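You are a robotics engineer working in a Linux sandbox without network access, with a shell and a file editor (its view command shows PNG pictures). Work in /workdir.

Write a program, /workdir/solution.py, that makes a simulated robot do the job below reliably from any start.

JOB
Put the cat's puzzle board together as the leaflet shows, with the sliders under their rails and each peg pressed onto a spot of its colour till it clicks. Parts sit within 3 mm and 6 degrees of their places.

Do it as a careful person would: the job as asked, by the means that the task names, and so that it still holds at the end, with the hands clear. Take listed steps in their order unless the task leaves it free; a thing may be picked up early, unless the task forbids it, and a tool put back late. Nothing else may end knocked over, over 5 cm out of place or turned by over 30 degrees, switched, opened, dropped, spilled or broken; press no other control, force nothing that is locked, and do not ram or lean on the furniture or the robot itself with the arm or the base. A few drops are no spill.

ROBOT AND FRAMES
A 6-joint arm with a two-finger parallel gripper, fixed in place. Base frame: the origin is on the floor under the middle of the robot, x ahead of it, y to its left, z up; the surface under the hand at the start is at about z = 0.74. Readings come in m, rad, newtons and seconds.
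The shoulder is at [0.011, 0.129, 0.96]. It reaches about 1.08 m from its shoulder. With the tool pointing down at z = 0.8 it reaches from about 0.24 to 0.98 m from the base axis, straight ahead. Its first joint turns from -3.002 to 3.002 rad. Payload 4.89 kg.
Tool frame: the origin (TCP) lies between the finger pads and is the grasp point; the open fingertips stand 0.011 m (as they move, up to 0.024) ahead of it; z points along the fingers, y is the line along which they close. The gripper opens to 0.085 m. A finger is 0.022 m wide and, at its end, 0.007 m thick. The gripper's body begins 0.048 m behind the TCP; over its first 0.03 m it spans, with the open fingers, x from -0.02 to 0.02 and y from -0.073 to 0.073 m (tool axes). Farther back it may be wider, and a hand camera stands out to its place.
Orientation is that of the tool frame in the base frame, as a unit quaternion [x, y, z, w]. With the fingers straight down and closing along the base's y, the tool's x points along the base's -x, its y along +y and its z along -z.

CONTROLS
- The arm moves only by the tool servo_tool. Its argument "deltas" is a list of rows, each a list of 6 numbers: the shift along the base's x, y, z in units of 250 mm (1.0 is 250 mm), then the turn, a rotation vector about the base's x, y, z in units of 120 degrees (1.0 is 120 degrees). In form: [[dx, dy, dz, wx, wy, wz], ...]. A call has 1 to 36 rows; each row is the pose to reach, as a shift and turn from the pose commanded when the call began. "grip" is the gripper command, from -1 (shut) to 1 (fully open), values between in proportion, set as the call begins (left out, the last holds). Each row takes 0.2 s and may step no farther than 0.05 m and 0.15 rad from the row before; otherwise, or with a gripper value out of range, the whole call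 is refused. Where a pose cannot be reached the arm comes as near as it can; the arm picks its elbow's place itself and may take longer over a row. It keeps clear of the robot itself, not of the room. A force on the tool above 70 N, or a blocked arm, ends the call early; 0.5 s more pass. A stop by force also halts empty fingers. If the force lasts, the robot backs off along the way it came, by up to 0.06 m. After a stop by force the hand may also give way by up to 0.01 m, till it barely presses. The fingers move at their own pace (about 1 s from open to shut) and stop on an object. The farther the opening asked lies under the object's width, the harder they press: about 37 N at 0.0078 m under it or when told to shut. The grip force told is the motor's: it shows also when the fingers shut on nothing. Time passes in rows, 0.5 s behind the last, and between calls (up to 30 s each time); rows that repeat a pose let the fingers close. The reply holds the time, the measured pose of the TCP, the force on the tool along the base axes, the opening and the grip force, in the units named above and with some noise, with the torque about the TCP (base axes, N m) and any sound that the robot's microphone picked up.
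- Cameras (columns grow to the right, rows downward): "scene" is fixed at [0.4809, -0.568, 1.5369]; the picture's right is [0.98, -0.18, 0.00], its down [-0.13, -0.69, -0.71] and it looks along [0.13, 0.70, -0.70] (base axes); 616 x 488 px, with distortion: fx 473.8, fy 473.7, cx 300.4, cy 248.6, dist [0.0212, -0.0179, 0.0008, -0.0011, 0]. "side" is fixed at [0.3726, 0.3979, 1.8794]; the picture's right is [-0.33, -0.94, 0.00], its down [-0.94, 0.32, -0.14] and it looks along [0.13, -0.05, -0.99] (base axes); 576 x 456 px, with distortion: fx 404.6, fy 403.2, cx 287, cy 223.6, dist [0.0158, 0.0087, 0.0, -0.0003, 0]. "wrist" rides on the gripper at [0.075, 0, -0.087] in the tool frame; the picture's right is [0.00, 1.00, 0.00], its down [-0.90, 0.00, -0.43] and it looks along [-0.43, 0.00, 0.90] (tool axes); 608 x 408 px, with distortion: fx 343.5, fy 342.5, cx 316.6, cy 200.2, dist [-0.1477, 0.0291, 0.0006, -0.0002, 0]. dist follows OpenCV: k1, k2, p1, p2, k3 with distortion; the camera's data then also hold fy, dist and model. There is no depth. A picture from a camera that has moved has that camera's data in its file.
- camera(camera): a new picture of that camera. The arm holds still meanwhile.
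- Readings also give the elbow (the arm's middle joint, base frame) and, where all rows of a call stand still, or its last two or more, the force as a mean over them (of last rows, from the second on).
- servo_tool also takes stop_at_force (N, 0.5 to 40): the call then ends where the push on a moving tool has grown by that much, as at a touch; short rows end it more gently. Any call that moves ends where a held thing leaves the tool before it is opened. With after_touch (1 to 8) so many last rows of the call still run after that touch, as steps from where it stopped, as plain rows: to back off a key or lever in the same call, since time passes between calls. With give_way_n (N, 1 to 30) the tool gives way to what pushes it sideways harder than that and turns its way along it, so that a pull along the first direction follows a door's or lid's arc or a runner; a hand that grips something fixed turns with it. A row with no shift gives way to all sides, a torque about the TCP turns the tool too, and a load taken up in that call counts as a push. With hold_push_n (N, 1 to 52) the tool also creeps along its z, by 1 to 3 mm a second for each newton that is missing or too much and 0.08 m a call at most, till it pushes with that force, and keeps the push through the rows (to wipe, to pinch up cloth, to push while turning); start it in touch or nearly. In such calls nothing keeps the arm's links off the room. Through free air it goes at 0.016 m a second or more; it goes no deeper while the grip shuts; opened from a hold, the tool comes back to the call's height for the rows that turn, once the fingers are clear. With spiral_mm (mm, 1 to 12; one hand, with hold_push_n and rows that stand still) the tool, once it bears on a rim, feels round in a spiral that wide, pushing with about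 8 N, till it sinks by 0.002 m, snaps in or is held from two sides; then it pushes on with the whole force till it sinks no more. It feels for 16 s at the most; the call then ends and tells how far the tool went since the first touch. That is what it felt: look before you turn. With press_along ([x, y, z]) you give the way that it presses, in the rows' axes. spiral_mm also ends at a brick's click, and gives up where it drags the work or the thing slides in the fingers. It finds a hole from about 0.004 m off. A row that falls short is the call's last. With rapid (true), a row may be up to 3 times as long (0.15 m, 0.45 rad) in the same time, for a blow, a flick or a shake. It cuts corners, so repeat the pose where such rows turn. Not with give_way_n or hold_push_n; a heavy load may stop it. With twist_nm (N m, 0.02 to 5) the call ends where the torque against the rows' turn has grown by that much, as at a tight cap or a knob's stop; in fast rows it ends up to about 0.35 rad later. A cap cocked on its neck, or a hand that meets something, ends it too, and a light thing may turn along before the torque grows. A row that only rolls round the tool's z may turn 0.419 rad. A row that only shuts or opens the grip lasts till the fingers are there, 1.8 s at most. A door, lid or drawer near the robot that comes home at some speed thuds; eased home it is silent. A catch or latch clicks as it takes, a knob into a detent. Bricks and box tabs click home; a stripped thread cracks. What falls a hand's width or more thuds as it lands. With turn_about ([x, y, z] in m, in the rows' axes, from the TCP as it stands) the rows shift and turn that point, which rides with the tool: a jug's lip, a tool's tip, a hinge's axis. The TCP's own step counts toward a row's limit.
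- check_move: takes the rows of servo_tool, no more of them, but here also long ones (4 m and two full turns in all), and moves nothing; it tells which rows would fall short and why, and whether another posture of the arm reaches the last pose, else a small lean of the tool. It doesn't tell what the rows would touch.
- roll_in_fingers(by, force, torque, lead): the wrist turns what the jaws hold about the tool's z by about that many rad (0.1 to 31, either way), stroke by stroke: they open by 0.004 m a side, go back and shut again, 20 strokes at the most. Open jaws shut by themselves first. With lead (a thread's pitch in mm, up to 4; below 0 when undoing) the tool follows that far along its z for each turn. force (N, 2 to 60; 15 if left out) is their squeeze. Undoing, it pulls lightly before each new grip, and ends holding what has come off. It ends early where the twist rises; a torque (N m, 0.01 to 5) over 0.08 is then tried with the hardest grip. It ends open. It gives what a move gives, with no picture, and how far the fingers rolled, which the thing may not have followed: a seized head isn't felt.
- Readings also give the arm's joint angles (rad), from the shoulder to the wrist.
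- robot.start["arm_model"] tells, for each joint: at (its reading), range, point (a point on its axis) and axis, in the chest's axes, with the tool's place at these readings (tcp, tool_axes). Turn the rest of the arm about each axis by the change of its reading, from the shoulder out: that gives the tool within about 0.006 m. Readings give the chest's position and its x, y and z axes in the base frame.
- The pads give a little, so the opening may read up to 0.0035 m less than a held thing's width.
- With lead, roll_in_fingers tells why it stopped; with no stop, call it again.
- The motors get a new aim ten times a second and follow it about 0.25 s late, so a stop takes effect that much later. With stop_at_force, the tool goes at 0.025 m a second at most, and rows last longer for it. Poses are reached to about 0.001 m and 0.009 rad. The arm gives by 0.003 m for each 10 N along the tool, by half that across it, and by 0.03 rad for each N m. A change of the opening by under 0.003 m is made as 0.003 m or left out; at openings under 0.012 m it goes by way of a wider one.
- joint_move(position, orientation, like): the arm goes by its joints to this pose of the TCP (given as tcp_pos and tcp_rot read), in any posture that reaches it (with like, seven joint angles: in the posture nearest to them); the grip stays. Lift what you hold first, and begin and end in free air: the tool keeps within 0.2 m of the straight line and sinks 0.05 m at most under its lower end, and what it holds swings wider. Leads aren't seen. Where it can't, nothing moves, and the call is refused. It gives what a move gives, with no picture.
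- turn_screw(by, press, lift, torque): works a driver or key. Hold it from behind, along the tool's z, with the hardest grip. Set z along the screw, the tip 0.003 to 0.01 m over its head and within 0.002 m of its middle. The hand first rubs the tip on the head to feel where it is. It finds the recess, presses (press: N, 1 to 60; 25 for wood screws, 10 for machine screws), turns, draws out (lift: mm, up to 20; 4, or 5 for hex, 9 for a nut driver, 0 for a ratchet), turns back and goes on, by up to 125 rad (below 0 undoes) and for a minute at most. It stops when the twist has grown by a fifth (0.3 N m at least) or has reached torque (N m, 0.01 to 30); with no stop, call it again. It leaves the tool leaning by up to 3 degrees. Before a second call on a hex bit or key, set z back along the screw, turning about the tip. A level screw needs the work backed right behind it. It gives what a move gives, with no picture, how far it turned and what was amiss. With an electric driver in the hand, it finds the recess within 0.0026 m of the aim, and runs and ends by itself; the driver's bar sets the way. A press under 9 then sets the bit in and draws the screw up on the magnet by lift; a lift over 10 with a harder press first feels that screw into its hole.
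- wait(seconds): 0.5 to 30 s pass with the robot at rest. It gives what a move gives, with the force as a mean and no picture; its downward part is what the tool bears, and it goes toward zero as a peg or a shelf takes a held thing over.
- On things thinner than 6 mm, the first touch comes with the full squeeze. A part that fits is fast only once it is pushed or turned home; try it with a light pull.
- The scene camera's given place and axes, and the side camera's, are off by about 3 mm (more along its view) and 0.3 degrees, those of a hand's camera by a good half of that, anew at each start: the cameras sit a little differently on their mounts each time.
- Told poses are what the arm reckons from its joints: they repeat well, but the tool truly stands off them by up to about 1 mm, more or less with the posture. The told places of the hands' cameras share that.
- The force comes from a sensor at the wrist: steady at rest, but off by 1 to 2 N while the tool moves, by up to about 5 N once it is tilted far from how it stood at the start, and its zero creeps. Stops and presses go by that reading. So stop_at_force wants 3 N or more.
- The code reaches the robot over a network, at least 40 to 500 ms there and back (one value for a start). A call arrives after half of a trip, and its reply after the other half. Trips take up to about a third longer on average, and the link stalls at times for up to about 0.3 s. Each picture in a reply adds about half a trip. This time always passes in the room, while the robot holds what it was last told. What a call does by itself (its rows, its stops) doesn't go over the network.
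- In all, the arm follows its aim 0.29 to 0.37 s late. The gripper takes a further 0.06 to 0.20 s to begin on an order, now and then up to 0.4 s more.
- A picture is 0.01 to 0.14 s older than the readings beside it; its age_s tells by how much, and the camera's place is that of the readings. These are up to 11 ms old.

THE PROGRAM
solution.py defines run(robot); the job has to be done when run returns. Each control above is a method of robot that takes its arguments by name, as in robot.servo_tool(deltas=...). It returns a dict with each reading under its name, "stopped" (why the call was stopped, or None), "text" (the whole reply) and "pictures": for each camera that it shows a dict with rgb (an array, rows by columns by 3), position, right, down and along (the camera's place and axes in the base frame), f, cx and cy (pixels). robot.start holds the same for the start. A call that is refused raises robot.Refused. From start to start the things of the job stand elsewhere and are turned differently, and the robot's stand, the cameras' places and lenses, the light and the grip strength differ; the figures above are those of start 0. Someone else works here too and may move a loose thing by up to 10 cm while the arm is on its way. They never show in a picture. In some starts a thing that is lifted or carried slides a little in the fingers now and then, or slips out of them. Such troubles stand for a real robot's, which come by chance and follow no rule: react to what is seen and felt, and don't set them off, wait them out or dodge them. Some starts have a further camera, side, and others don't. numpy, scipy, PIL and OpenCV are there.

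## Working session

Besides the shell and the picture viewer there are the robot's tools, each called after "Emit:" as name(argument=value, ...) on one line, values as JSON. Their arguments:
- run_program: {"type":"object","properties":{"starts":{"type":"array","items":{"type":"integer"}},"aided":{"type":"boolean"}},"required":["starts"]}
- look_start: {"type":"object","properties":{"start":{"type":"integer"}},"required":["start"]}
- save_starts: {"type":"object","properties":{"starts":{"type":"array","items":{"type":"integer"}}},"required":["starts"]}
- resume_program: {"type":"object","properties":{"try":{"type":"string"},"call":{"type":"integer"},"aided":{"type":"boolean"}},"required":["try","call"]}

Start 0 reads:
time: 0.0
tcp_pos: [0.4249, 0.2827, 1.0271]
tcp_rot: [0.0, 1.0, 0.0, 0.0]
ft_force: [0.0, 0.0, 0.0]
wrist_torque: [0.0, 0.0, 0.0]
opening: 0.0852
finger_force: 0.0
joint angles: [0.365, -0.077, 0.0, 1.944, 1.868, 1.571, 0.365]
elbow: [0.0269, -0.0049, 1.3839]
chest position: [-0.0001, -0.0001, 0.96]
chest axes: [[1.0, -0.0002, 0.0], [0.0002, 1.0, 0.0], [0.0, 0.0, 1.0]]
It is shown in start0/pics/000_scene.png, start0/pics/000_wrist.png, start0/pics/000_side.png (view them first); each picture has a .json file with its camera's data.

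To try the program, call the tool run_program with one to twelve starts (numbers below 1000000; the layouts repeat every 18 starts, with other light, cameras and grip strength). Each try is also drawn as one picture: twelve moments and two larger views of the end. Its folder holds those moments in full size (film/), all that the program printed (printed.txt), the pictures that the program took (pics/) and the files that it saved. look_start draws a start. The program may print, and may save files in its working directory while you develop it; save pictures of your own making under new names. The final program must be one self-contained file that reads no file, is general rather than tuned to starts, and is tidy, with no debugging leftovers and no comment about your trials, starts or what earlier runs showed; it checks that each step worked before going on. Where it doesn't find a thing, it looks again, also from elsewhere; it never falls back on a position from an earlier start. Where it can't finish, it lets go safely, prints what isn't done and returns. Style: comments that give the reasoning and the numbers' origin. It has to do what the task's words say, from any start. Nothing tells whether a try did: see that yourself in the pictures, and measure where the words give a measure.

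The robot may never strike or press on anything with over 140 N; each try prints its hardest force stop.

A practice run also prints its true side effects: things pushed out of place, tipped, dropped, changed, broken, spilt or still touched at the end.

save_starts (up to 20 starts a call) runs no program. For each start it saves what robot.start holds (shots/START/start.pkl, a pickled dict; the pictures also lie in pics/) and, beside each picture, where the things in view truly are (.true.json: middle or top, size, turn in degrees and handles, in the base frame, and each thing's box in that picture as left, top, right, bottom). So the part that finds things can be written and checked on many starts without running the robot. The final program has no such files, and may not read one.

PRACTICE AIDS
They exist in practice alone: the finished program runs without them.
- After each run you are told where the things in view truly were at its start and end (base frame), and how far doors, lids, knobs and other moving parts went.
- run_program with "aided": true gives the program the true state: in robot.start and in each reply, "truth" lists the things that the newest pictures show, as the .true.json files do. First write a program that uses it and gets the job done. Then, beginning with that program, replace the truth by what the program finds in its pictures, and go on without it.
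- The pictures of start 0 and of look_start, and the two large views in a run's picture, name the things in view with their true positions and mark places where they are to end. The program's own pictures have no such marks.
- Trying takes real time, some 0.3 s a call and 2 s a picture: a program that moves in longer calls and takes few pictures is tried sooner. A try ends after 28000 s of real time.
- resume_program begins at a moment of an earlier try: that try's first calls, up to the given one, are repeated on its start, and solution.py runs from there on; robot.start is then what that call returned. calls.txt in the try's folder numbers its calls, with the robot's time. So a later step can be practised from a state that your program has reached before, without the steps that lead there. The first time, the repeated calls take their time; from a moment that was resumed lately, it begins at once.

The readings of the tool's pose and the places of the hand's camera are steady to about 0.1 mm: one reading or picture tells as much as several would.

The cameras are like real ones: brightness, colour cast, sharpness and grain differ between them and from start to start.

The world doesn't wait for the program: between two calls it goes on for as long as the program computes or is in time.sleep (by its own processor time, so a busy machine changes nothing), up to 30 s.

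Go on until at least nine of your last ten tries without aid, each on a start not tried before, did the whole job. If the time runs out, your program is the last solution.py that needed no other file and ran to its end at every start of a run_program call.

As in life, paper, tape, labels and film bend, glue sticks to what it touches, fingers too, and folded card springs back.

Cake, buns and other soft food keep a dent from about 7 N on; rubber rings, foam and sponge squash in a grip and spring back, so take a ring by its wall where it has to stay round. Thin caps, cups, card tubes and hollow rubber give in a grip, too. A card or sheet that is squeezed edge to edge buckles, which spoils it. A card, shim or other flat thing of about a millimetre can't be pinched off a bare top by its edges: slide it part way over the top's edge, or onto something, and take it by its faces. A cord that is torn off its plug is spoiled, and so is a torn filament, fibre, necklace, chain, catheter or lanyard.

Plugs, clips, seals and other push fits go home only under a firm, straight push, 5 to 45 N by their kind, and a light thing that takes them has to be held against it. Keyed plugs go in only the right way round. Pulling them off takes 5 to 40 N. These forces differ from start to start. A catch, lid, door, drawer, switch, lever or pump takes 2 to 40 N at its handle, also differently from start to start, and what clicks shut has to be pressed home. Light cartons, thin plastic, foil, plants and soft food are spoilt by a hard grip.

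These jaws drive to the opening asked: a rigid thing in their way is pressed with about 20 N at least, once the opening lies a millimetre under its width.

```bash
cd /workdir; ls -laR . | head -50; cat start0/pics/*.json; nproc; free -g; python3 -c "import numpy, scipy, cv2, PIL, sys; print(sys.version, numpy.__version__, scipy.__version__, cv2.__version__, PIL.__version__)"
```

```text
.:
total 16
drwxr-xr-x  4 agent agent 4096 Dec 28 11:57 .
drwxr-xr-x 22 root  root  4096 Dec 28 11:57 ..
drwxr-xr-x  2 agent agent 4096 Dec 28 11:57 pics
drwxr-xr-x  3 agent agent 4096 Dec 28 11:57 start0

./pics:
total 8
drwxr-xr-x 2 agent agent 4096 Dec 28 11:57 .
drwxr-xr-x 4 agent agent 4096 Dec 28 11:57 ..

./start0:
total 12
drwxr-xr-x 3 agent agent 4096 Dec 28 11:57 .
drwxr-xr-x 4 agent agent 4096 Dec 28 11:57 ..
drwxr-xr-x 2 agent agent 4096 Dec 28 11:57 pics

./start0/pics:
total 1464
drwxr-xr-x 2 agent agent   4096 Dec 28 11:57 .
drwxr-xr-x 3 agent agent   4096 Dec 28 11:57 ..
-rw-r--r-- 1 agent agent    275 Jan  1  1970 000_scene.json
-rw-r--r-- 1 agent agent 567743 Jan  1  1970 000_scene.png
-rw-r--r-- 1 agent agent    272 Jan  1  1970 000_side.json
-rw-r--r-- 1 agent agent 482992 Jan  1  1970 000_side.png
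-rw-r--r-- 1 agent agent    276 Jan  1  1970 000_wrist.json
-rw-r--r-- 1 agent agent 424386 Jan  1  1970 000_wrist.png
{"position": [0.4809, -0.568, 1.5369], "right": [0.983, -0.1837, 0.0], "down": [-0.1288, -0.6893, -0.713], "along": [0.1309, 0.7008, -0.7012], "f": 473.8, "cx": 300.4, "cy": 248.6, "fy": 473.7, "dist": [0.0212, -0.0179, 0.0008, -0.0011, 0], "model": "radial", "age_s": 0.063}{"position": [0.3726, 0.3979, 1.8794], "right": [-0.3274, -0.9449, 0.0], "down": [-0.9353, 0.3241, -0.1423], "along": [0.1345, -0.0466, -0.9898], "f": 404.6, "cx": 287.0, "cy": 223.6, "fy": 403.2, "dist": [0.0158, 0.0087, 0.0, -0.0003, 0], "model": "radial", "age_s": 0.1}{"position": [0.3504, 0.2827, 1.1139], "right": [0.0006, 1.0, -0.0009], "down": [0.9025, -0.0002, 0.4308], "along": [0.4308, -0.0011, -0.9025], "f": 343.5, "cx": 316.6, "cy": 200.2, "fy": 342.5, "dist": [-0.1477, 0.0291, 0.0006, -0.0002, 0], "model": "radial", "age_s": 0.017}2
               total        used        free      shared  buff/cache   available
Mem:               3           0           3           0           0           3
Swap:              0           0           0
3.13.15 (main, Aug  5 2026, 12:25:43) [GCC 15.3.0] 2.3.5 1.16.1 4.12.0 12.3.0
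```

View /workdir/start0/pics/000_scene.png

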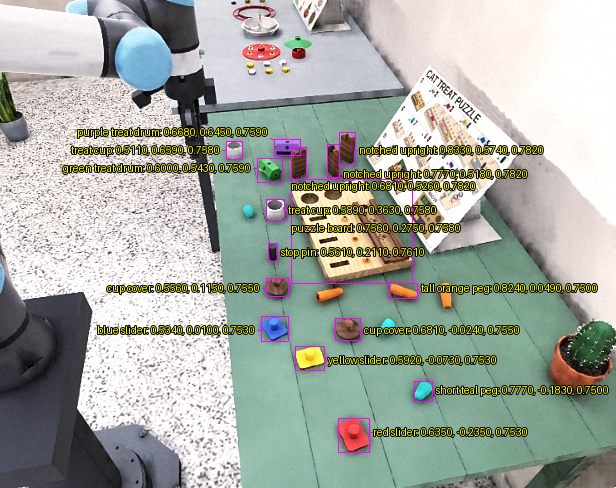

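View /workdir/start0/pics/000_wrist.png

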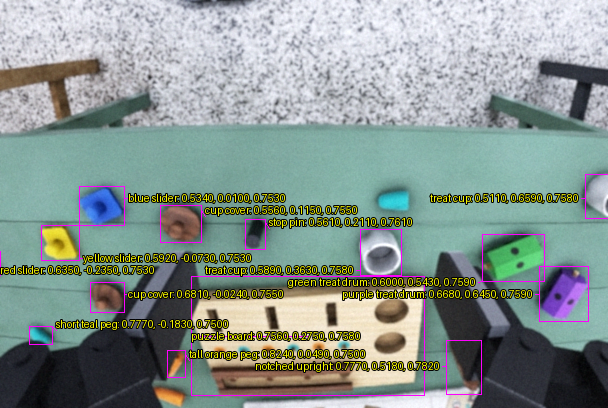

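View /workdir/start0/pics/000_side.png

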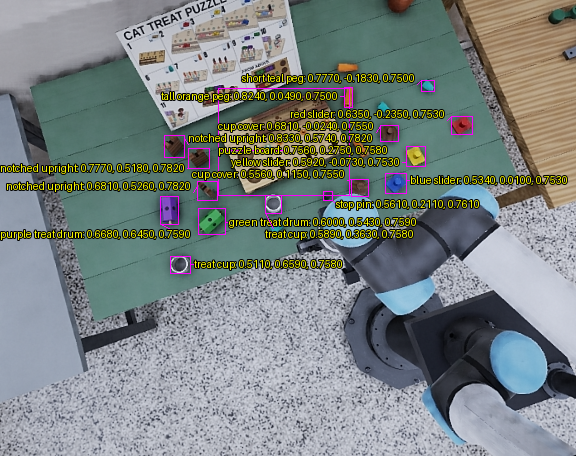

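Emit:
save_starts(starts=[0,1,2,3,4,5,6,7,8,9,10,11,12,13,14,15,16,17])

```text
shots/0: start.pkl, pics/000_scene.true.json, pics/000_wrist.true.json, pics/000_side.true.json
shots/1: start.pkl, pics/000_scene.true.json, pics/000_wrist.true.json, pics/000_side.true.json
shots/2: start.pkl, pics/000_scene.true.json, pics/000_wrist.true.json, pics/000_side.true.json
shots/3: start.pkl, pics/000_scene.true.json, pics/000_wrist.true.json, pics/000_side.true.json
shots/4: start.pkl, pics/000_scene.true.json, pics/000_wrist.true.json, pics/000_side.true.json
shots/5: start.pkl, pics/000_scene.true.json, pics/000_wrist.true.json, pics/000_side.true.json
shots/6: start.pkl, pics/000_scene.true.json, pics/000_wrist.true.json, pics/000_side.true.json
shots/7: start.pkl, pics/000_scene.true.json, pics/000_wrist.true.json, pics/000_side.true.json
shots/8: start.pkl, pics/000_scene.true.json, pics/000_wrist.true.json, pics/000_side.true.json
shots/9: start.pkl, pics/000_scene.true.json, pics/000_wrist.true.json, pics/000_side.true.json
shots/10: start.pkl, pics/000_scene.true.json, pics/000_wrist.true.json, pics/000_side.true.json
shots/11: start.pkl, pics/000_scene.true.json, pics/000_wrist.true.json, pics/000_side.true.json
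shots/12: start.pkl, pics/000_scene.true.json, pics/000_wrist.true.json, pics/000_side.true.json
shots/13: start.pkl, pics/000_scene.true.json, pics/000_wrist.true.json, pics/000_side.true.json
shots/14: start.pkl, pics/000_scene.true.json, pics/000_wrist.true.json, pics/000_side.true.json
shots/15: start.pkl, pics/000_scene.true.json, pics/000_wrist.true.json, pics/000_side.true.json
shots/16: start.pkl, pics/000_scene.true.json, pics/000_wrist.true.json, pics/000_side.true.json
shots/17: start.pkl, pics/000_scene.true.json, pics/000_wrist.true.json, pics/000_side.true.json
```

```bash
cd /workdir; ls shots/0 shots/0/pics; cat shots/0/pics/000_scene.true.json; echo; python3 -c "
import pickle
s=pickle.load(open('shots/0/start.pkl','rb'))
for k,v in s.items():
    if k=='pictures':
        for c,p in v.items(): print(c,{a:(b if a!='rgb' else b.shape) for a,b in p.items()})
    else: print(k,v)
"
```

```text
shots/0:
pics
start.pkl

shots/0/pics:
000_scene.json
000_scene.png
000_scene.true.json
000_side.json
000_side.png
000_side.true.json
000_wrist.json
000_wrist.png
000_wrist.true.json
{"time_s": 0.0, "things": [{"name": "puzzle board", "centre": [0.756, 0.275, 0.758], "size": [0.32, 0.2, 0.035], "yaw": 95.0, "tilt": 0, "foot_top_z": [0.74, 0.775], "box": [291, 179, 412, 283]}, {"name": "red slider", "centre": [0.635, -0.235, 0.753], "size": [0.05, 0.04, 0.026], "yaw": 100.0, "tilt": 0, "foot_top_z": [0.74, 0.766], "box": [338, 418, 369, 452]}, {"name": "yellow slider", "centre": [0.592, -0.073, 0.753], "size": [0.05, 0.04, 0.026], "yaw": -174.0, "tilt": 0, "foot_top_z": [0.74, 0.766], "box": [295, 346, 324, 370]}, {"name": "blue slider", "centre": [0.534, 0.01, 0.753], "size": [0.05, 0.04, 0.026], "yaw": 111.0, "tilt": 0, "foot_top_z": [0.74, 0.766], "box": [261, 316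, 288, 341]}, {"name": "stop pin", "centre": [0.561, 0.211, 0.761], "size": [0.018, 0.018, 0.042], "yaw": -42.0, "tilt": 0, "foot_top_z": [0.74, 0.782], "box": [268, 243, 277, 261]}, {"name": "notched upright", "centre": [0.777, 0.518, 0.782], "size": [0.014, 0.044, 0.085], "yaw": 13.0, "tilt": 0, "foot_top_z": [0.74, 0.825], "box": [327, 144, 339, 177]}, {"name": "notched upright", "centre": [0.833, 0.574, 0.782], "size": [0.014, 0.044, 0.085], "yaw": -147.0, "tilt": 0, "foot_top_z": [0.74, 0.825], "box": [339, 132, 355, 164]}, {"name": "notched upright", "centre": [0.681, 0.526, 0.782], "size": [0.014, 0.044, 0.085], "yaw": -60.0, "tilt": 0, "foot_top_z": [0.74, 0.825], "box": [291, 147, 306, 179]}, {"name": "green treat drum", "centre": [0.6, 0.543, 0.759], "size": [0.079, 0.044, 0.038], "yaw": -66.0, "tilt": 0, "foot_top_z": [0.74, 0.778], "box": [257, 158, 282, 182]}, {"name": "purple treat drum", "centre": [0.668, 0.645, 0.759], "size": [0.079, 0.044, 0.038], "yaw": -11.0, "tilt": 0, "foot_top_z": [0.74, 0.778], "box": [274, 139, 300, 155]}, {"name": "treat cup", "centre": [0.589, 0.363, 0.758], "size": [0.046, 0.045, 0.036], "yaw": -66.0, "tilt": 0, "foot_top_z": [0.74, 0.776], "box": [266, 199, 284, 220]}, {"name": "cup cover", "centre": [0.681, -0.024, 0.755], "size": [0.05, 0.05, 0.03], "yaw": -8.0, "tilt": 0, "foot_top_z": [0.74, 0.77], "box": [335, 318, 360, 340]}, {"name": "treat cup", "centre": [0.511, 0.659, 0.758], "size": [0.046, 0.045, 0.036], "yaw": -171.0, "tilt": 0, "foot_top_z": [0.74, 0.776], "box": [226, 141, 242, 159]}, {"name": "cup cover", "centre": [0.556, 0.115, 0.755], "size": [0.05, 0.05, 0.03], "yaw": -109.0, "tilt": 0, "foot_top_z": [0.74, 0.77], "box": [266, 278, 288, 296]}, {"name": "tall orange peg", "centre": [0.824, 0.049, 0.75], "size":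 [0.022, 0.022, 0.058], "yaw": -28.0, "tilt": 94, "foot_top_z": [0.737, 0.763], "box": [389, 283, 417, 298]}, {"name": "short teal peg", "centre": [0.777, -0.183, 0.75], "size": [0.022, 0.022, 0.034], "yaw": -145.0, "tilt": 100, "foot_top_z": [0.736, 0.764], "box": [414, 381, 432, 401]}]}
stopped None
text time: 0.0
tcp_pos: [0.4249, 0.2827, 1.0271]
tcp_rot: [0.0, 1.0, 0.0, 0.0]
ft_force: [0.0, 0.0, 0.0]
wrist_torque: [0.0, 0.0, 0.0]
opening: 0.0852
finger_force: 0.0
joint angles: [0.365, -0.077, 0.0, 1.944, 1.868, 1.571, 0.365]
elbow: [0.0269, -0.0049, 1.3839]
chest position: [-0.0001, -0.0001, 0.96]
chest axes: [[1.0, -0.0002, 0.0], [0.0002, 1.0, 0.0], [0.0, 0.0, 1.0]]
time 0.0
tcp_pos [0.4249, 0.2827, 1.0271]
tcp_rot [0.0, 1.0, 0.0, 0.0]
ft_force [0.0, 0.0, 0.0]
wrist_torque [0.0, 0.0, 0.0]
opening 0.0852
finger_force 0.0
joint angles [0.365, -0.077, 0.0, 1.944, 1.868, 1.571, 0.365]
elbow [0.0269, -0.0049, 1.3839]
chest position [-0.0001, -0.0001, 0.96]
chest axes [[1.0, -0.0002, 0.0], [0.0002, 1.0, 0.0], [0.0, 0.0, 1.0]]
scene {'position': array([ 0.4809, -0.568 ,  1.5369]), 'right': array([ 0.983 , -0.1837,  0.    ]), 'down': array([-0.1288, -0.6893, -0.713 ]), 'along': array([ 0.1309,  0.7008, -0.7012]), 'f': 473.8, 'cx': 300.4, 'cy': 248.6, 'fy': 473.7, 'dist': array([ 0.0212, -0.0179,  0.0008, -0.0011,  0.    ]), 'model': 'radial', 'age_s': 0.063, 'rgb': (488, 616, 3)}
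wrist {'position': array([0.3504, 0.2827, 1.1139]), 'right': array([ 6.e-04,  1.e+00, -9.e-04]), 'down': array([ 9.025e-01, -2.000e-04,  4.308e-01]), 'along': array([ 0.4308, -0.0011, -0.9025]), 'f': 343.5, 'cx': 316.6, 'cy': 200.2, 'fy': 342.5, 'dist': array([-0.1477,  0.0291,  0.0006, -0.0002,  0.    ]), 'model': 'radial', 'age_s': 0.017, 'rgb': (408, 608, 3)}
side {'position': array([0.3726, 0.3979, 1.8794]), 'right': array([-0.3274, -0.9449,  0.    ]), 'down': array([-0.9353,  0.3241, -0.1423]), 'along': array([ 0.1345, -0.0466, -0.9898]), 'f': 404.6, 'cx': 287.0, 'cy': 223.6, 'fy': 403.2, 'dist': array([ 0.0158,  0.0087,  0.    , -0.0003,  0.    ]), 'model': 'radial', 'age_s': 0.1, 'rgb': (456, 576, 3)}
arm_model {'at': [0.36512, -0.07767, 0.0, 1.94517, 1.8668, 1.57132, 0.36442], 'range': [[-2.96706, 2.96706], [-1.65806, 1.95477], [0.0, 0.0], [0.03491, 2.86234], [-1.15192, 4.76475], [-2.96706, 2.96706], [-3.05433, 3.05433]], 'point': [[0.06, 0.0, 0.0], [0.0107, 0.1289, 0.0], [0.0107, 0.1289, 0.0], [0.0267, -0.0052, 0.4237], [0.3769, 0.1286, 0.3091], [0.3315, 0.2472, 0.3091], [0.4249, 0.2829, 0.209]], 'axis': [[0.0, 0.0, 1.0], [-0.3571, 0.9341, 0.0], [0.0, 0.0, 0.0], [-0.3571, 0.9341, 0.0], [0.3571, -0.9341, 0.0], [-0.9341, -0.3571, 0.0006], [-0.0004, -0.0006, -1.0]], 'slides': [False, False, False, False, False, False, False], 'tcp': [0.4248, 0.2828, 0.067], 'tool_axes': [[-1.0, -0.0007, 0.0004], [-0.0007, 1.0, -0.0006], [-0.0004, -0.0006, -1.0]]}
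```

```bash
cd /workdir; mkdir -p dev/v; cat > dev/ls_truth.py <<'E'
import json,pickle,sys
for s in range(18):
    st=pickle.load(open(f'shots/{s}/start.pkl','rb'))
    th={}
    for c in ['scene','wrist','side']:
        try: t=json.load(open(f'shots/{s}/pics/000_{c}.true.json'))
        except: continue
        for o in t['things']:
            th[(o['name'],tuple(o['centre']))]=o
    print('==',s,st['tcp_pos'],st['tcp_rot'],st['chest position'],list(st['pictures']),[p['rgb'].shape for p in st['pictures'].values()])
    for k,o in th.items():
        print('  ',o['name'],o['centre'],o['size'],o['yaw'],o['tilt'],o['foot_top_z'], {a:b for a,b in o.items() if a not in ('name','centre','size','yaw','tilt','foot_top_z','box')} or '')
E
python3 dev/ls_truth.py | head -150; python3 dev/ls_truth.py | grep -E "==|board"
```

```text
== 0 [0.4249, 0.2827, 1.0271] [0.0, 1.0, 0.0, 0.0] [-0.0001, -0.0001, 0.96] ['scene', 'wrist', 'side'] [(488, 616, 3), (408, 608, 3), (456, 576, 3)]
   puzzle board [0.756, 0.275, 0.758] [0.32, 0.2, 0.035] 95.0 0 [0.74, 0.775] 
   red slider [0.635, -0.235, 0.753] [0.05, 0.04, 0.026] 100.0 0 [0.74, 0.766] 
   yellow slider [0.592, -0.073, 0.753] [0.05, 0.04, 0.026] -174.0 0 [0.74, 0.766] 
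   blue slider [0.534, 0.01, 0.753] [0.05, 0.04, 0.026] 111.0 0 [0.74, 0.766] 
   stop pin [0.561, 0.211, 0.761] [0.018, 0.018, 0.042] -42.0 0 [0.74, 0.782] 
   notched upright [0.777, 0.518, 0.782] [0.014, 0.044, 0.085] 13.0 0 [0.74, 0.825] 
   notched upright [0.833, 0.574, 0.782] [0.014, 0.044, 0.085] -147.0 0 [0.74, 0.825] 
   notched upright [0.681, 0.526, 0.782] [0.014, 0.044, 0.085] -60.0 0 [0.74, 0.825] 
   green treat drum [0.6, 0.543, 0.759] [0.079, 0.044, 0.038] -66.0 0 [0.74, 0.778] 
   purple treat drum [0.668, 0.645, 0.759] [0.079, 0.044, 0.038] -11.0 0 [0.74, 0.778] 
   treat cup [0.589, 0.363, 0.758] [0.046, 0.045, 0.036] -66.0 0 [0.74, 0.776] 
   cup cover [0.681, -0.024, 0.755] [0.05, 0.05, 0.03] -8.0 0 [0.74, 0.77] 
   treat cup [0.511, 0.659, 0.758] [0.046, 0.045, 0.036] -171.0 0 [0.74, 0.776] 
   cup cover [0.556, 0.115, 0.755] [0.05, 0.05, 0.03] -109.0 0 [0.74, 0.77] 
   tall orange peg [0.824, 0.049, 0.75] [0.022, 0.022, 0.058] -28.0 94 [0.737, 0.763] 
   short teal peg [0.777, -0.183, 0.75] [0.022, 0.022, 0.034] -145.0 100 [0.736, 0.764] 
== 1 [0.5688, 0.0744, 1.0298] [0.001, 1.0, 0.0, -0.001] [0.0, -0.0001, 0.96] ['scene', 'wrist', 'side'] [(488, 616, 3), (408, 608, 3), (456, 576, 3)]
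   puzzle board [0.809, 0.105, 0.758] [0.32, 0.2, 0.035] -90.0 0 [0.74, 0.775] 
   red slider [0.634, -0.208, 0.753] [0.05, 0.04, 0.026] 26.0 0 [0.74, 0.766] 
   yellow slider [0.905, -0.272, 0.753] [0.05, 0.04, 0.026] -180.0 0 [0.74, 0.766] 
   blue slider [0.745, -0.29, 0.753] [0.05, 0.04, 0.026] 54.0 0 [0.74, 0.766] 
   stop pin [0.698, -0.214, 0.761] [0.018, 0.018, 0.042] 78.0 0 [0.74, 0.782] 
   notched upright [0.852, 0.47, 0.782] [0.014, 0.044, 0.085] -180.0 0 [0.74, 0.825] 
   notched upright [0.661, 0.302, 0.782] [0.014, 0.044, 0.085] 123.0 0 [0.74, 0.825] 
   notched upright [0.78, 0.397, 0.782] [0.014, 0.044, 0.085] 179.0 0 [0.74, 0.825] 
   green treat drum [0.971, 0.377, 0.759] [0.079, 0.044, 0.038] -42.0 0 [0.74, 0.778] 
   purple treat drum [0.903, 0.57, 0.759] [0.079, 0.044, 0.038] 144.0 0 [0.74, 0.778] 
   treat cup [0.869, 0.396, 0.758] [0.046, 0.045, 0.036] 112.0 0 [0.74, 0.776] 
   cup cover [0.654, -0.338, 0.755] [0.05, 0.05, 0.03] 80.0 0 [0.74, 0.77] 
   treat cup [0.649, 0.231, 0.758] [0.046, 0.045, 0.036] 38.0 0 [0.74, 0.776] 
   cup cover [0.821, -0.252, 0.755] [0.05, 0.05, 0.03] 2.0 0 [0.74, 0.77] 
   tall orange peg [0.618, 0.013, 0.75] [0.022, 0.022, 0.058] 15.0 94 [0.737, 0.763] 
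   short teal peg [0.872, -0.101, 0.75] [0.022, 0.022, 0.034] -96.0 100 [0.736, 0.764] 
== 2 [0.5521, 0.1161, 1.0875] [0.001, 1.0, 0.0, 0.0] [0.0001, -0.0002, 0.96] ['scene', 'wrist', 'side'] [(488, 616, 3), (408, 608, 3), (456, 576, 3)]
   puzzle board [0.82, 0.061, 0.758] [0.32, 0.2, 0.035] -91.0 0 [0.74, 0.775] 
   red slider [0.777, -0.257, 0.753] [0.05, 0.04, 0.026] 59.0 0 [0.74, 0.766] 
   yellow slider [0.699, -0.19, 0.753] [0.05, 0.04, 0.026] -97.0 0 [0.74, 0.766] 
   blue slider [0.703, -0.464, 0.753] [0.05, 0.04, 0.026] 59.0 0 [0.74, 0.766] 
   stop pin [0.93, -0.216, 0.761] [0.018, 0.018, 0.042] -120.0 0 [0.74, 0.782] 
   notched upright [0.647, 0.291, 0.782] [0.014, 0.044, 0.085] -87.0 0 [0.74, 0.825] 
   notched upright [0.938, 0.304, 0.782] [0.014, 0.044, 0.085] -64.0 0 [0.74, 0.825] 
   notched upright [1.023, 0.248, 0.782] [0.014, 0.044, 0.085] 118.0 0 [0.74, 0.825] 
   green treat drum [0.841, 0.344, 0.759] [0.079, 0.044, 0.038] 30.0 0 [0.74, 0.778] 
   purple treat drum [0.645, 0.056, 0.759] [0.079, 0.044, 0.038] -119.0 0 [0.74, 0.778] 
   treat cup [0.903, 0.446, 0.758] [0.046, 0.045, 0.036] -178.0 0 [0.74, 0.776] 
   cup cover [0.8, -0.161, 0.755] [0.05, 0.05, 0.03] -128.0 0 [0.74, 0.77] 
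   treat cup [0.672, 0.437, 0.758] [0.046, 0.045, 0.036] 175.0 0 [0.74, 0.776] 
   cup cover [0.871, -0.512, 0.755] [0.05, 0.05, 0.03] 176.0 0 [0.74, 0.77] 
   tall orange peg [0.995, -0.057, 0.75] [0.022, 0.022, 0.058] -51.0 94 [0.737, 0.763] 
   short teal peg [0.657, -0.288, 0.75] [0.022, 0.022, 0.034] -125.0 100 [0.736, 0.764] 
== 3 [0.4619, 0.3062, 0.9855] [0.0, 1.0, 0.0, 0.0] [0.0002, 0.0, 0.96] ['scene', 'wrist', 'side'] [(488, 616, 3), (408, 608, 3), (456, 576, 3)]
   puzzle board [0.84, 0.046, 0.758] [0.32, 0.2, 0.035] 92.0 0 [0.74, 0.775] 
   red slider [0.947, -0.208, 0.753] [0.05, 0.04, 0.026] -70.0 0 [0.74, 0.766] 
   yellow slider [0.682, -0.084, 0.753] [0.05, 0.04, 0.026] -126.0 0 [0.74, 0.766] 
   blue slider [0.846, -0.32, 0.753] [0.05, 0.04, 0.026] 17.0 0 [0.74, 0.766] 
   stop pin [0.781, -0.356, 0.761] [0.018, 0.018, 0.042] 140.0 0 [0.74, 0.782] 
   notched upright [0.743, 0.33, 0.782] [0.014, 0.044, 0.085] -92.0 0 [0.74, 0.825] 
   notched upright [0.684, 0.391, 0.782] [0.014, 0.044, 0.085] -81.0 0 [0.74, 0.825] 
   notched upright [0.884, 0.282, 0.782] [0.014, 0.044, 0.085] -8.0 0 [0.74, 0.825] 
   green treat drum [0.874, 0.363, 0.759] [0.079, 0.044, 0.038] 41.0 0 [0.74, 0.778] 
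   purple treat drum [0.827, 0.488, 0.759] [0.079, 0.044, 0.038] 90.0 0 [0.74, 0.778] 
   treat cup [0.677, 0.063, 0.758] [0.046, 0.045, 0.036] 65.0 0 [0.74, 0.776] 
   cup cover [0.948, -0.375, 0.755] [0.05, 0.05, 0.03] 31.0 0 [0.74, 0.77] 
   treat cup [0.67, 0.271, 0.758] [0.046, 0.045, 0.036] 90.0 0 [0.74, 0.776] 
   cup cover [0.841, -0.471, 0.755] [0.05, 0.05, 0.03] 72.0 0 [0.74, 0.77] 
   tall orange peg [0.996, 0.007, 0.75] [0.022, 0.022, 0.058] -22.0 94 [0.737, 0.763] 
   short teal peg [0.831, -0.158, 0.75] [0.022, 0.022, 0.034] 87.0 100 [0.736, 0.764] 
== 4 [0.4804, 0.204, 1.0672] [0.0, 1.0, 0.0, 0.0] [-0.0, -0.0001, 0.9599] ['scene', 'wrist', 'side'] [(488, 616, 3), (408, 608, 3), (456, 576, 3)]
   puzzle board [0.687, -0.153, 0.758] [0.32, 0.2, 0.035] -173.0 0 [0.74, 0.775] 
   red slider [0.722, -0.556, 0.753] [0.05, 0.04, 0.026] 112.0 0 [0.74, 0.766] 
   yellow slider [0.59, -0.572, 0.753] [0.05, 0.04, 0.026] 167.0 0 [0.74, 0.766] 
   blue slider [0.687, -0.429, 0.753] [0.05, 0.04, 0.026] -69.0 0 [0.74, 0.766] 
   stop pin [0.576, -0.307, 0.761] [0.018, 0.018, 0.042] 130.0 0 [0.74, 0.782] 
   notched upright [0.569, 0.138, 0.782] [0.014, 0.044, 0.085] 151.0 0 [0.74, 0.825] 
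   notched upright [0.487, -0.026, 0.782] [0.014, 0.044, 0.085] -18.0 0 [0.74, 0.825] 
   notched upright [0.822, 0.193, 0.782] [0.014, 0.044, 0.085] -29.0 0 [0.74, 0.825] 
   green treat drum [0.864, 0.069, 0.759] [0.079, 0.044, 0.038] 9.0 0 [0.74, 0.778] 
   purple treat drum [0.716, 0.047, 0.759] [0.079, 0.044, 0.038] -4.0 0 [0.74, 0.778] 
   treat cup [0.585, 0.046, 0.758] [0.046, 0.045, 0.036] -94.0 0 [0.74, 0.776] 
   cup cover [0.503, -0.375, 0.755] [0.05, 0.05, 0.03] -82.0 0 [0.74, 0.77] 
   treat cup [0.619, 0.208, 0.758] [0.046, 0.045, 0.036] -72.0 0 [0.74, 0.776] 
   cup cover [0.651, -0.343, 0.755] [0.05, 0.05, 0.03] -124.0 0 [0.74, 0.77] 
   tall orange peg [0.576, -0.506, 0.75] [0.022, 0.022, 0.058] -14.0 94 [0.737, 0.763] 
   short teal peg [0.891, -0.509, 0.75] [0.022, 0.022, 0.034] 122.0 100 [0.736, 0.764] 
== 5 [0.481, 0.3077, 0.9871] [-0.001, 1.0, 0.001, -0.001] [-0.0001, -0.0001, 0.9599] ['scene', 'wrist', 'side'] [(488, 616, 3), (408, 608, 3), (456, 576, 3)]
   puzzle board [0.824, 0.171, 0.758] [0.32, 0.2, 0.035] -94.0 0 [0.74, 0.775] 
   red slider [0.911, -0.336, 0.753] [0.05, 0.04, 0.026] -116.0 0 [0.74, 0.766] 
   yellow slider [0.677, -0.057, 0.753] [0.05, 0.04, 0.026] -18.0 0 [0.74, 0.766] 
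   blue slider [0.811, -0.241, 0.753] [0.05, 0.04, 0.026] -102.0 0 [0.74, 0.766] 
   stop pin [0.634, 0.209, 0.761] [0.018, 0.018, 0.042] 89.0 0 [0.74, 0.782] 
   notched upright [0.913, 0.569, 0.782] [0.014, 0.044, 0.085] 122.0 0 [0.74, 0.825] 
   notched upright [0.78, 0.441, 0.782] [0.014, 0.044, 0.085] -124.0 0 [0.74, 0.825] 
   notched upright [0.735, 0.524, 0.782] [0.014, 0.044, 0.085] -155.0 0 [0.74, 0.825] 
   green treat drum [0.702, 0.604, 0.759] [0.079, 0.044, 0.038] 32.0 0 [0.74, 0.778] 
   purple treat drum [0.988, 0.471, 0.759] [0.079, 0.044, 0.038] -120.0 0 [0.74, 0.778] 
   treat cup [0.643, 0.363, 0.758] [0.046, 0.045, 0.036] -87.0 0 [0.74, 0.776] 
   cup cover [0.66, 0.139, 0.755] [0.05, 0.05, 0.03] 151.0 0 [0.74, 0.77] 
   treat cup [0.713, 0.45, 0.758] [0.046, 0.045, 0.036] -20.0 0 [0.74, 0.776] 
   cup cover [1.002, -0.128, 0.755] [0.05, 0.05, 0.03] -76.0 0 [0.74, 0.77] 
   tall orange peg [0.994, 0.117, 0.75] [0.022, 0.022, 0.058] -49.0 94 [0.737, 0.763] 
   short teal peg [0.826, -0.343, 0.75] [0.022, 0.022, 0.034] 88.0 100 [0.736, 0.764] 
== 6 [0.5667, -0.2478, 1.0796] [0.0, 1.0, -0.001, 0.0] [0.0, -0.0002, 0.96] ['scene', 'wrist', 'side'] [(488, 616, 3), (408, 608, 3), (456, 576, 3)]
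   puzzle board [0.74, 0.05, 0.758] [0.32, 0.2, 0.035] -90.0 0 [0.74, 0.775] 
   red slider [0.594, -0.448, 0.753] [0.05, 0.04, 0.026] -37.0 0 [0.74, 0.766] 
   yellow slider [0.565, -0.152, 0.753] [0.05, 0.04, 0.026] 79.0 0 [0.74, 0.766] 
   blue slider [0.699, -0.392, 0.753] [0.05, 0.04, 0.026] -145.0 0 [0.74, 0.766] 
   stop pin [0.664, -0.152, 0.761] [0.018, 0.018, 0.042] 146.0 0 [0.74, 0.782] 
   notched upright [0.595, 0.131, 0.782] [0.014, 0.044, 0.085] -63.0 0 [0.74, 0.825] 
   notched upright [0.584, 0.372, 0.782] [0.014, 0.044, 0.085] 79.0 0 [0.74, 0.825] 
   notched upright [0.675, 0.463, 0.782] [0.014, 0.044, 0.085] 68.0 0 [0.74, 0.825] 
   green treat drum [0.762, 0.511, 0.759] [0.079, 0.044, 0.038] -89.0 0 [0.74, 0.778] 
   purple treat drum [0.559, -0.011, 0.759] [0.079, 0.044, 0.038] 35.0 0 [0.74, 0.778] 
   treat cup [0.566, 0.262, 0.758] [0.046, 0.045, 0.036] -167.0 0 [0.74, 0.776] 
   cup cover [0.619, -0.31, 0.755] [0.05, 0.05, 0.03] -30.0 0 [0.74, 0.77] 
   treat cup [0.697, 0.3, 0.758] [0.046, 0.045, 0.036] -20.0 0 [0.74, 0.776] 
   cup cover [1.045, -0.236, 0.755] [0.05, 0.05, 0.03] 149.0 0 [0.74, 0.77] 
   tall orange peg [0.748, -0.278, 0.75] [0.022, 0.022, 0.058] -4.0 94 [0.737, 0.763] 
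   short teal peg [0.523, -0.218, 0.75] [0.022, 0.022, 0.034] 95.0 100 [0.736, 0.764] 
== 7 [0.5987, 0.1375, 0.9837] [0.001, 1.0, -0.001, -0.001] [0.0002, -0.0002, 0.96] ['scene', 'wrist', 'side'] [(488, 616, 3), (408, 608, 3), (456, 576, 3)]
   puzzle board [0.853, 0.006, 0.758] [0.32, 0.2, 0.035] -89.0 0 [0.74, 0.775] 
   red slider [0.648, -0.333, 0.753] [0.05, 0.04, 0.026] 13.0 0 [0.74, 0.766] 
   yellow slider [0.647, -0.246, 0.753] [0.05, 0.04, 0.026] -139.0 0 [0.74, 0.766] 
   blue slider [0.731, -0.268, 0.753] [0.05, 0.04, 0.026] 162.0 0 [0.74, 0.766] 
   stop pin [0.691, 0.042, 0.761] [0.018, 0.018, 0.042] -69.0 0 [0.74, 0.782] 
   notched upright [0.821, 0.351, 0.782] [0.014, 0.044, 0.085] 165.0 0 [0.74, 0.825] 
   notched upright [0.79, 0.477, 0.782] [0.014, 0.044, 0.085] -129.0 0 [0.74, 0.825] 
   notched upright [0.941, 0.373, 0.782] [0.014, 0.044, 0.085] -50.0 0 [0.74, 0.825] 
   green treat drum [0.742, 0.24, 0.759] [0.079, 0.044, 0.038] -74.0 0 [0.74, 0.778] 
   purple treat drum [0.962, 0.284, 0.759] [0.079, 0.044, 0.038] -87.0 0 [0.74, 0.778] 
   treat cup [0.657, 0.331, 0.758] [0.046, 0.045, 0.036] -144.0 0 [0.74, 0.776] 
   cup cover [0.825, -0.235, 0.755] [0.05, 0.05, 0.03] 33.0 0 [0.74, 0.77] 
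   treat cup [0.707, 0.435, 0.758] [0.046, 0.045, 0.036] -88.0 0 [0.74, 0.776] 
   cup cover [0.691, -0.108, 0.755] [0.05, 0.05, 0.03] -46.0 0 [0.74, 0.77] 
   tall orange peg [0.943, -0.304, 0.75] [0.022, 0.022, 0.058] 4.0 94 [0.737, 0.763] 
   short teal peg [0.743, -0.343, 0.75] [0.022, 0.022, 0.034] 117.0 100 [0.736, 0.764] 
== 8 [0.5243, 0.1971, 1.0308] [0.0, 1.0, 0.0, 0.0] [-0.0001, -0.0002, 0.9599] ['scene', 'wrist', 'side'] [(488, 616, 3), (408, 608, 3), (456, 576, 3)]
   puzzle board [0.849, 0.035, 0.758] [0.32, 0.2, 0.035] -94.0 0 [0.74, 0.775] 
   red slider [0.752, -0.304, 0.753] [0.05, 0.04, 0.026] -113.0 0 [0.74, 0.766] 
   yellow slider [0.587, -0.382, 0.753] [0.05, 0.04, 0.026] 120.0 0 [0.74, 0.766] 
   blue slider [0.669, -0.35, 0.753] [0.05, 0.04, 0.026] 165.0 0 [0.74, 0.766] 
   stop pin [0.614, -0.081, 0.761] [0.018, 0.018, 0.042] -91.0 0 [0.74, 0.782] 
   notched upright [0.678, 0.2, 0.782] [0.014, 0.044, 0.085] 61.0 0 [0.74, 0.825] 
   notched upright [0.959, 0.455, 0.782] [0.014, 0.044, 0.085] -8.0 0 [0.74, 0.825] 
   notched upright [0.903, 0.325, 0.782] [0.014, 0.044, 0.085] 50.0 0 [0.74, 0.825] 
   green treat drum [0.686, 0.451, 0.759] [0.079, 0.044, 0.038] 60.0 0 [0.74, 0.778] 
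   purple treat drum [0.878, 0.417, 0.759] [0.079, 0.044, 0.038] 83.0 0 [0.74, 0.778] 
   treat cup [0.57, 0.162, 0.758] [0.046, 0.045, 0.036] -167.0 0 [0.74, 0.776] 
   cup cover [0.832, -0.238, 0.755] [0.05, 0.05, 0.03] 57.0 0 [0.74, 0.77] 
   treat cup [0.768, 0.348, 0.758] [0.046, 0.045, 0.036] -167.0 0 [0.74, 0.776] 
== 0 [0.4249, 0.2827, 1.0271] [0.0, 1.0, 0.0, 0.0] [-0.0001, -0.0001, 0.96] ['scene', 'wrist', 'side'] [(488, 616, 3), (408, 608, 3), (456, 576, 3)]
   puzzle board [0.756, 0.275, 0.758] [0.32, 0.2, 0.035] 95.0 0 [0.74, 0.775] 
== 1 [0.5688, 0.0744, 1.0298] [0.001, 1.0, 0.0, -0.001] [0.0, -0.0001, 0.96] ['scene', 'wrist', 'side'] [(488, 616, 3), (408, 608, 3), (456, 576, 3)]
   puzzle board [0.809, 0.105, 0.758] [0.32, 0.2, 0.035] -90.0 0 [0.74, 0.775] 
== 2 [0.5521, 0.1161, 1.0875] [0.001, 1.0, 0.0, 0.0] [0.0001, -0.0002, 0.96] ['scene', 'wrist', 'side'] [(488, 616, 3), (408, 608, 3), (456, 576, 3)]
   puzzle board [0.82, 0.061, 0.758] [0.32, 0.2, 0.035] -91.0 0 [0.74, 0.775] 
== 3 [0.4619, 0.3062, 0.9855] [0.0, 1.0, 0.0, 0.0] [0.0002, 0.0, 0.96] ['scene', 'wrist', 'side'] [(488, 616, 3), (408, 608, 3), (456, 576, 3)]
   puzzle board [0.84, 0.046, 0.758] [0.32, 0.2, 0.035] 92.0 0 [0.74, 0.775] 
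== 4 [0.4804, 0.204, 1.0672] [0.0, 1.0, 0.0, 0.0] [-0.0, -0.0001, 0.9599] ['scene', 'wrist', 'side'] [(488, 616, 3), (408, 608, 3), (456, 576, 3)]
   puzzle board [0.687, -0.153, 0.758] [0.32, 0.2, 0.035] -173.0 0 [0.74, 0.775] 
== 5 [0.481, 0.3077, 0.9871] [-0.001, 1.0, 0.001, -0.001] [-0.0001, -0.0001, 0.9599] ['scene', 'wrist', 'side'] [(488, 616, 3), (408, 608, 3), (456, 576, 3)]
   puzzle board [0.824, 0.171, 0.758] [0.32, 0.2, 0.035] -94.0 0 [0.74, 0.775] 
== 6 [0.5667, -0.2478, 1.0796] [0.0, 1.0, -0.001, 0.0] [0.0, -0.0002, 0.96] ['scene', 'wrist', 'side'] [(488, 616, 3), (408, 608, 3), (456, 576, 3)]
   puzzle board [0.74, 0.05, 0.758] [0.32, 0.2, 0.035] -90.0 0 [0.74, 0.775] 
== 7 [0.5987, 0.1375, 0.9837] [0.001, 1.0, -0.001, -0.001] [0.0002, -0.0002, 0.96] ['scene', 'wrist', 'side'] [(488, 616, 3), (408, 608, 3), (456, 576, 3)]
   puzzle board [0.853, 0.006, 0.758] [0.32, 0.2, 0.035] -89.0 0 [0.74, 0.775] 
== 8 [0.5243, 0.1971, 1.0308] [0.0, 1.0, 0.0, 0.0] [-0.0001, -0.0002, 0.9599] ['scene', 'wrist', 'side'] [(488, 616, 3), (408, 608, 3), (456, 576, 3)]
   puzzle board [0.849, 0.035, 0.758] [0.32, 0.2, 0.035] -94.0 0 [0.74, 0.775] 
== 9 [0.4197, -0.1693, 1.0057] [0.0, 1.0, -0.001, 0.0] [0.0002, 0.0002, 0.96] ['scene', 'wrist', 'side'] [(488, 616, 3), (408, 608, 3), (456, 576, 3)]
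   puzzle board [0.838, 0.084, 0.758] [0.32, 0.2, 0.035] -89.0 0 [0.74, 0.775] 
== 10 [0.549, 0.0268, 1.0447] [0.0, 1.0, 0.0, 0.0] [0.0, -0.0001, 0.96] ['scene', 'wrist', 'side'] [(488, 616, 3), (408, 608, 3), (456, 576, 3)]
   puzzle board [0.79, 0.0, 0.758] [0.32, 0.2, 0.035] -90.0 0 [0.74, 0.775] 
== 11 [0.5357, 0.1651, 1.0497] [-0.001, 1.0, 0.002, 0.0] [-0.0, -0.0001, 0.9599] ['scene', 'wrist', 'side'] [(488, 616, 3), (408, 608, 3), (456, 576, 3)]
   puzzle board [0.84, 0.05, 0.758] [0.32, 0.2, 0.035] -90.0 0 [0.74, 0.775] 
== 12 [0.5211, 0.2062, 1.0113] [0.0, 1.0, 0.0, 0.0] [-0.0, 0.0, 0.96] ['scene', 'wrist', 'side'] [(488, 616, 3), (408, 608, 3), (456, 576, 3)]
   puzzle board [0.761, -0.063, 0.758] [0.32, 0.2, 0.035] -95.0 0 [0.74, 0.775] 
== 13 [0.5605, -0.0046, 1.062] [0.0, 1.0, 0.0, 0.0] [-0.0, -0.0001, 0.9599] ['scene', 'wrist', 'side'] [(488, 616, 3), (408, 608, 3), (456, 576, 3)]
   puzzle board [0.724, -0.052, 0.758] [0.32, 0.2, 0.035] 84.0 0 [0.74, 0.775] 
== 14 [0.4964, -0.2825, 1.0295] [0.0, 1.0, 0.0, 0.0] [0.0001, -0.0, 0.96] ['scene', 'wrist', 'side'] [(488, 616, 3), (408, 608, 3), (456, 576, 3)]
   puzzle board [0.841, 0.075, 0.758] [0.32, 0.2, 0.035] -91.0 0 [0.74, 0.775] 
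== 15 [0.4097, -0.2985, 1.0907] [0.0, 1.0, 0.0, 0.0] [0.0001, 0.0, 0.9599] ['scene', 'wrist', 'side'] [(488, 616, 3), (408, 608, 3), (456, 576, 3)]
   puzzle board [0.776, 0.045, 0.758] [0.32, 0.2, 0.035] -93.0 0 [0.74, 0.775] 
== 16 [0.5596, 0.0219, 1.0107] [0.0, 1.0, -0.001, -0.001] [-0.0001, -0.0001, 0.9599] ['scene', 'wrist', 'side'] [(488, 616, 3), (408, 608, 3), (456, 576, 3)]
   puzzle board [0.766, 0.045, 0.758] [0.32, 0.2, 0.035] 1.0 0 [0.74, 0.775] 
== 17 [0.5521, 0.0956, 1.091] [0.0, 1.0, 0.0, 0.0] [0.0, 0.0002, 0.9597] ['scene', 'wrist', 'side'] [(488, 616, 3), (408, 608, 3), (456, 576, 3)]
   puzzle board [0.672, 0.011, 0.758] [0.32, 0.2, 0.035] -100.0 0 [0.74, 0.775] Traceback (most recent call last):
  File "/workdir/dev/ls_truth.py", line 12, in <module>
    print('  ',o['name'],o['centre'],o['size'],o['yaw'],o['tilt'],o['foot_top_z'], {a:b for a,b in o.items() if a not in ('name','centre','size','yaw','tilt','foot_top_z','box')} or '')
    ~~~~~^^^^^^^^^^^^^^^^^^^^^^^^^^^^^^^^^^^^^^^^^^^^^^^^^^^^^^^^^^^^^^^^^^^^^^^^^^^^^^^^^^^^^^^^^^^^^^^^^^^^^^^^^^^^^^^^^^^^^^^^^^^^^^^^^^^^^^^^^^^^^^^^^^^^^^^^^^^^^^^^^^^^^^^^^^^^^^^^
BrokenPipeError: [Errno 32] Broken pipe
```

```bash
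cd /workdir; python3 -c "
import pickle,cv2,numpy as np
for g in range(3):
    ims=[]
    for s in range(g*6,g*6+6):
        st=pickle.load(open(f'shots/{s}/start.pkl','rb'))
        im=st['pictures']['scene']['rgb'][:,:,::-1]
        c=np.zeros((500,660,3),np.uint8); h,w=im.shape[:2]; c[:min(h,500),:min(w,660)]=im[:500,:660]
        cv2.putText(c,str(s),(5,30),0,1,(0,0,255),2)
        ims.append(c)
    cv2.imwrite(f'dev/v/scenes{g}.png',np.vstack([np.hstack(ims[:3]),np.hstack(ims[3:])]))
"
```

```text
(no output)
```

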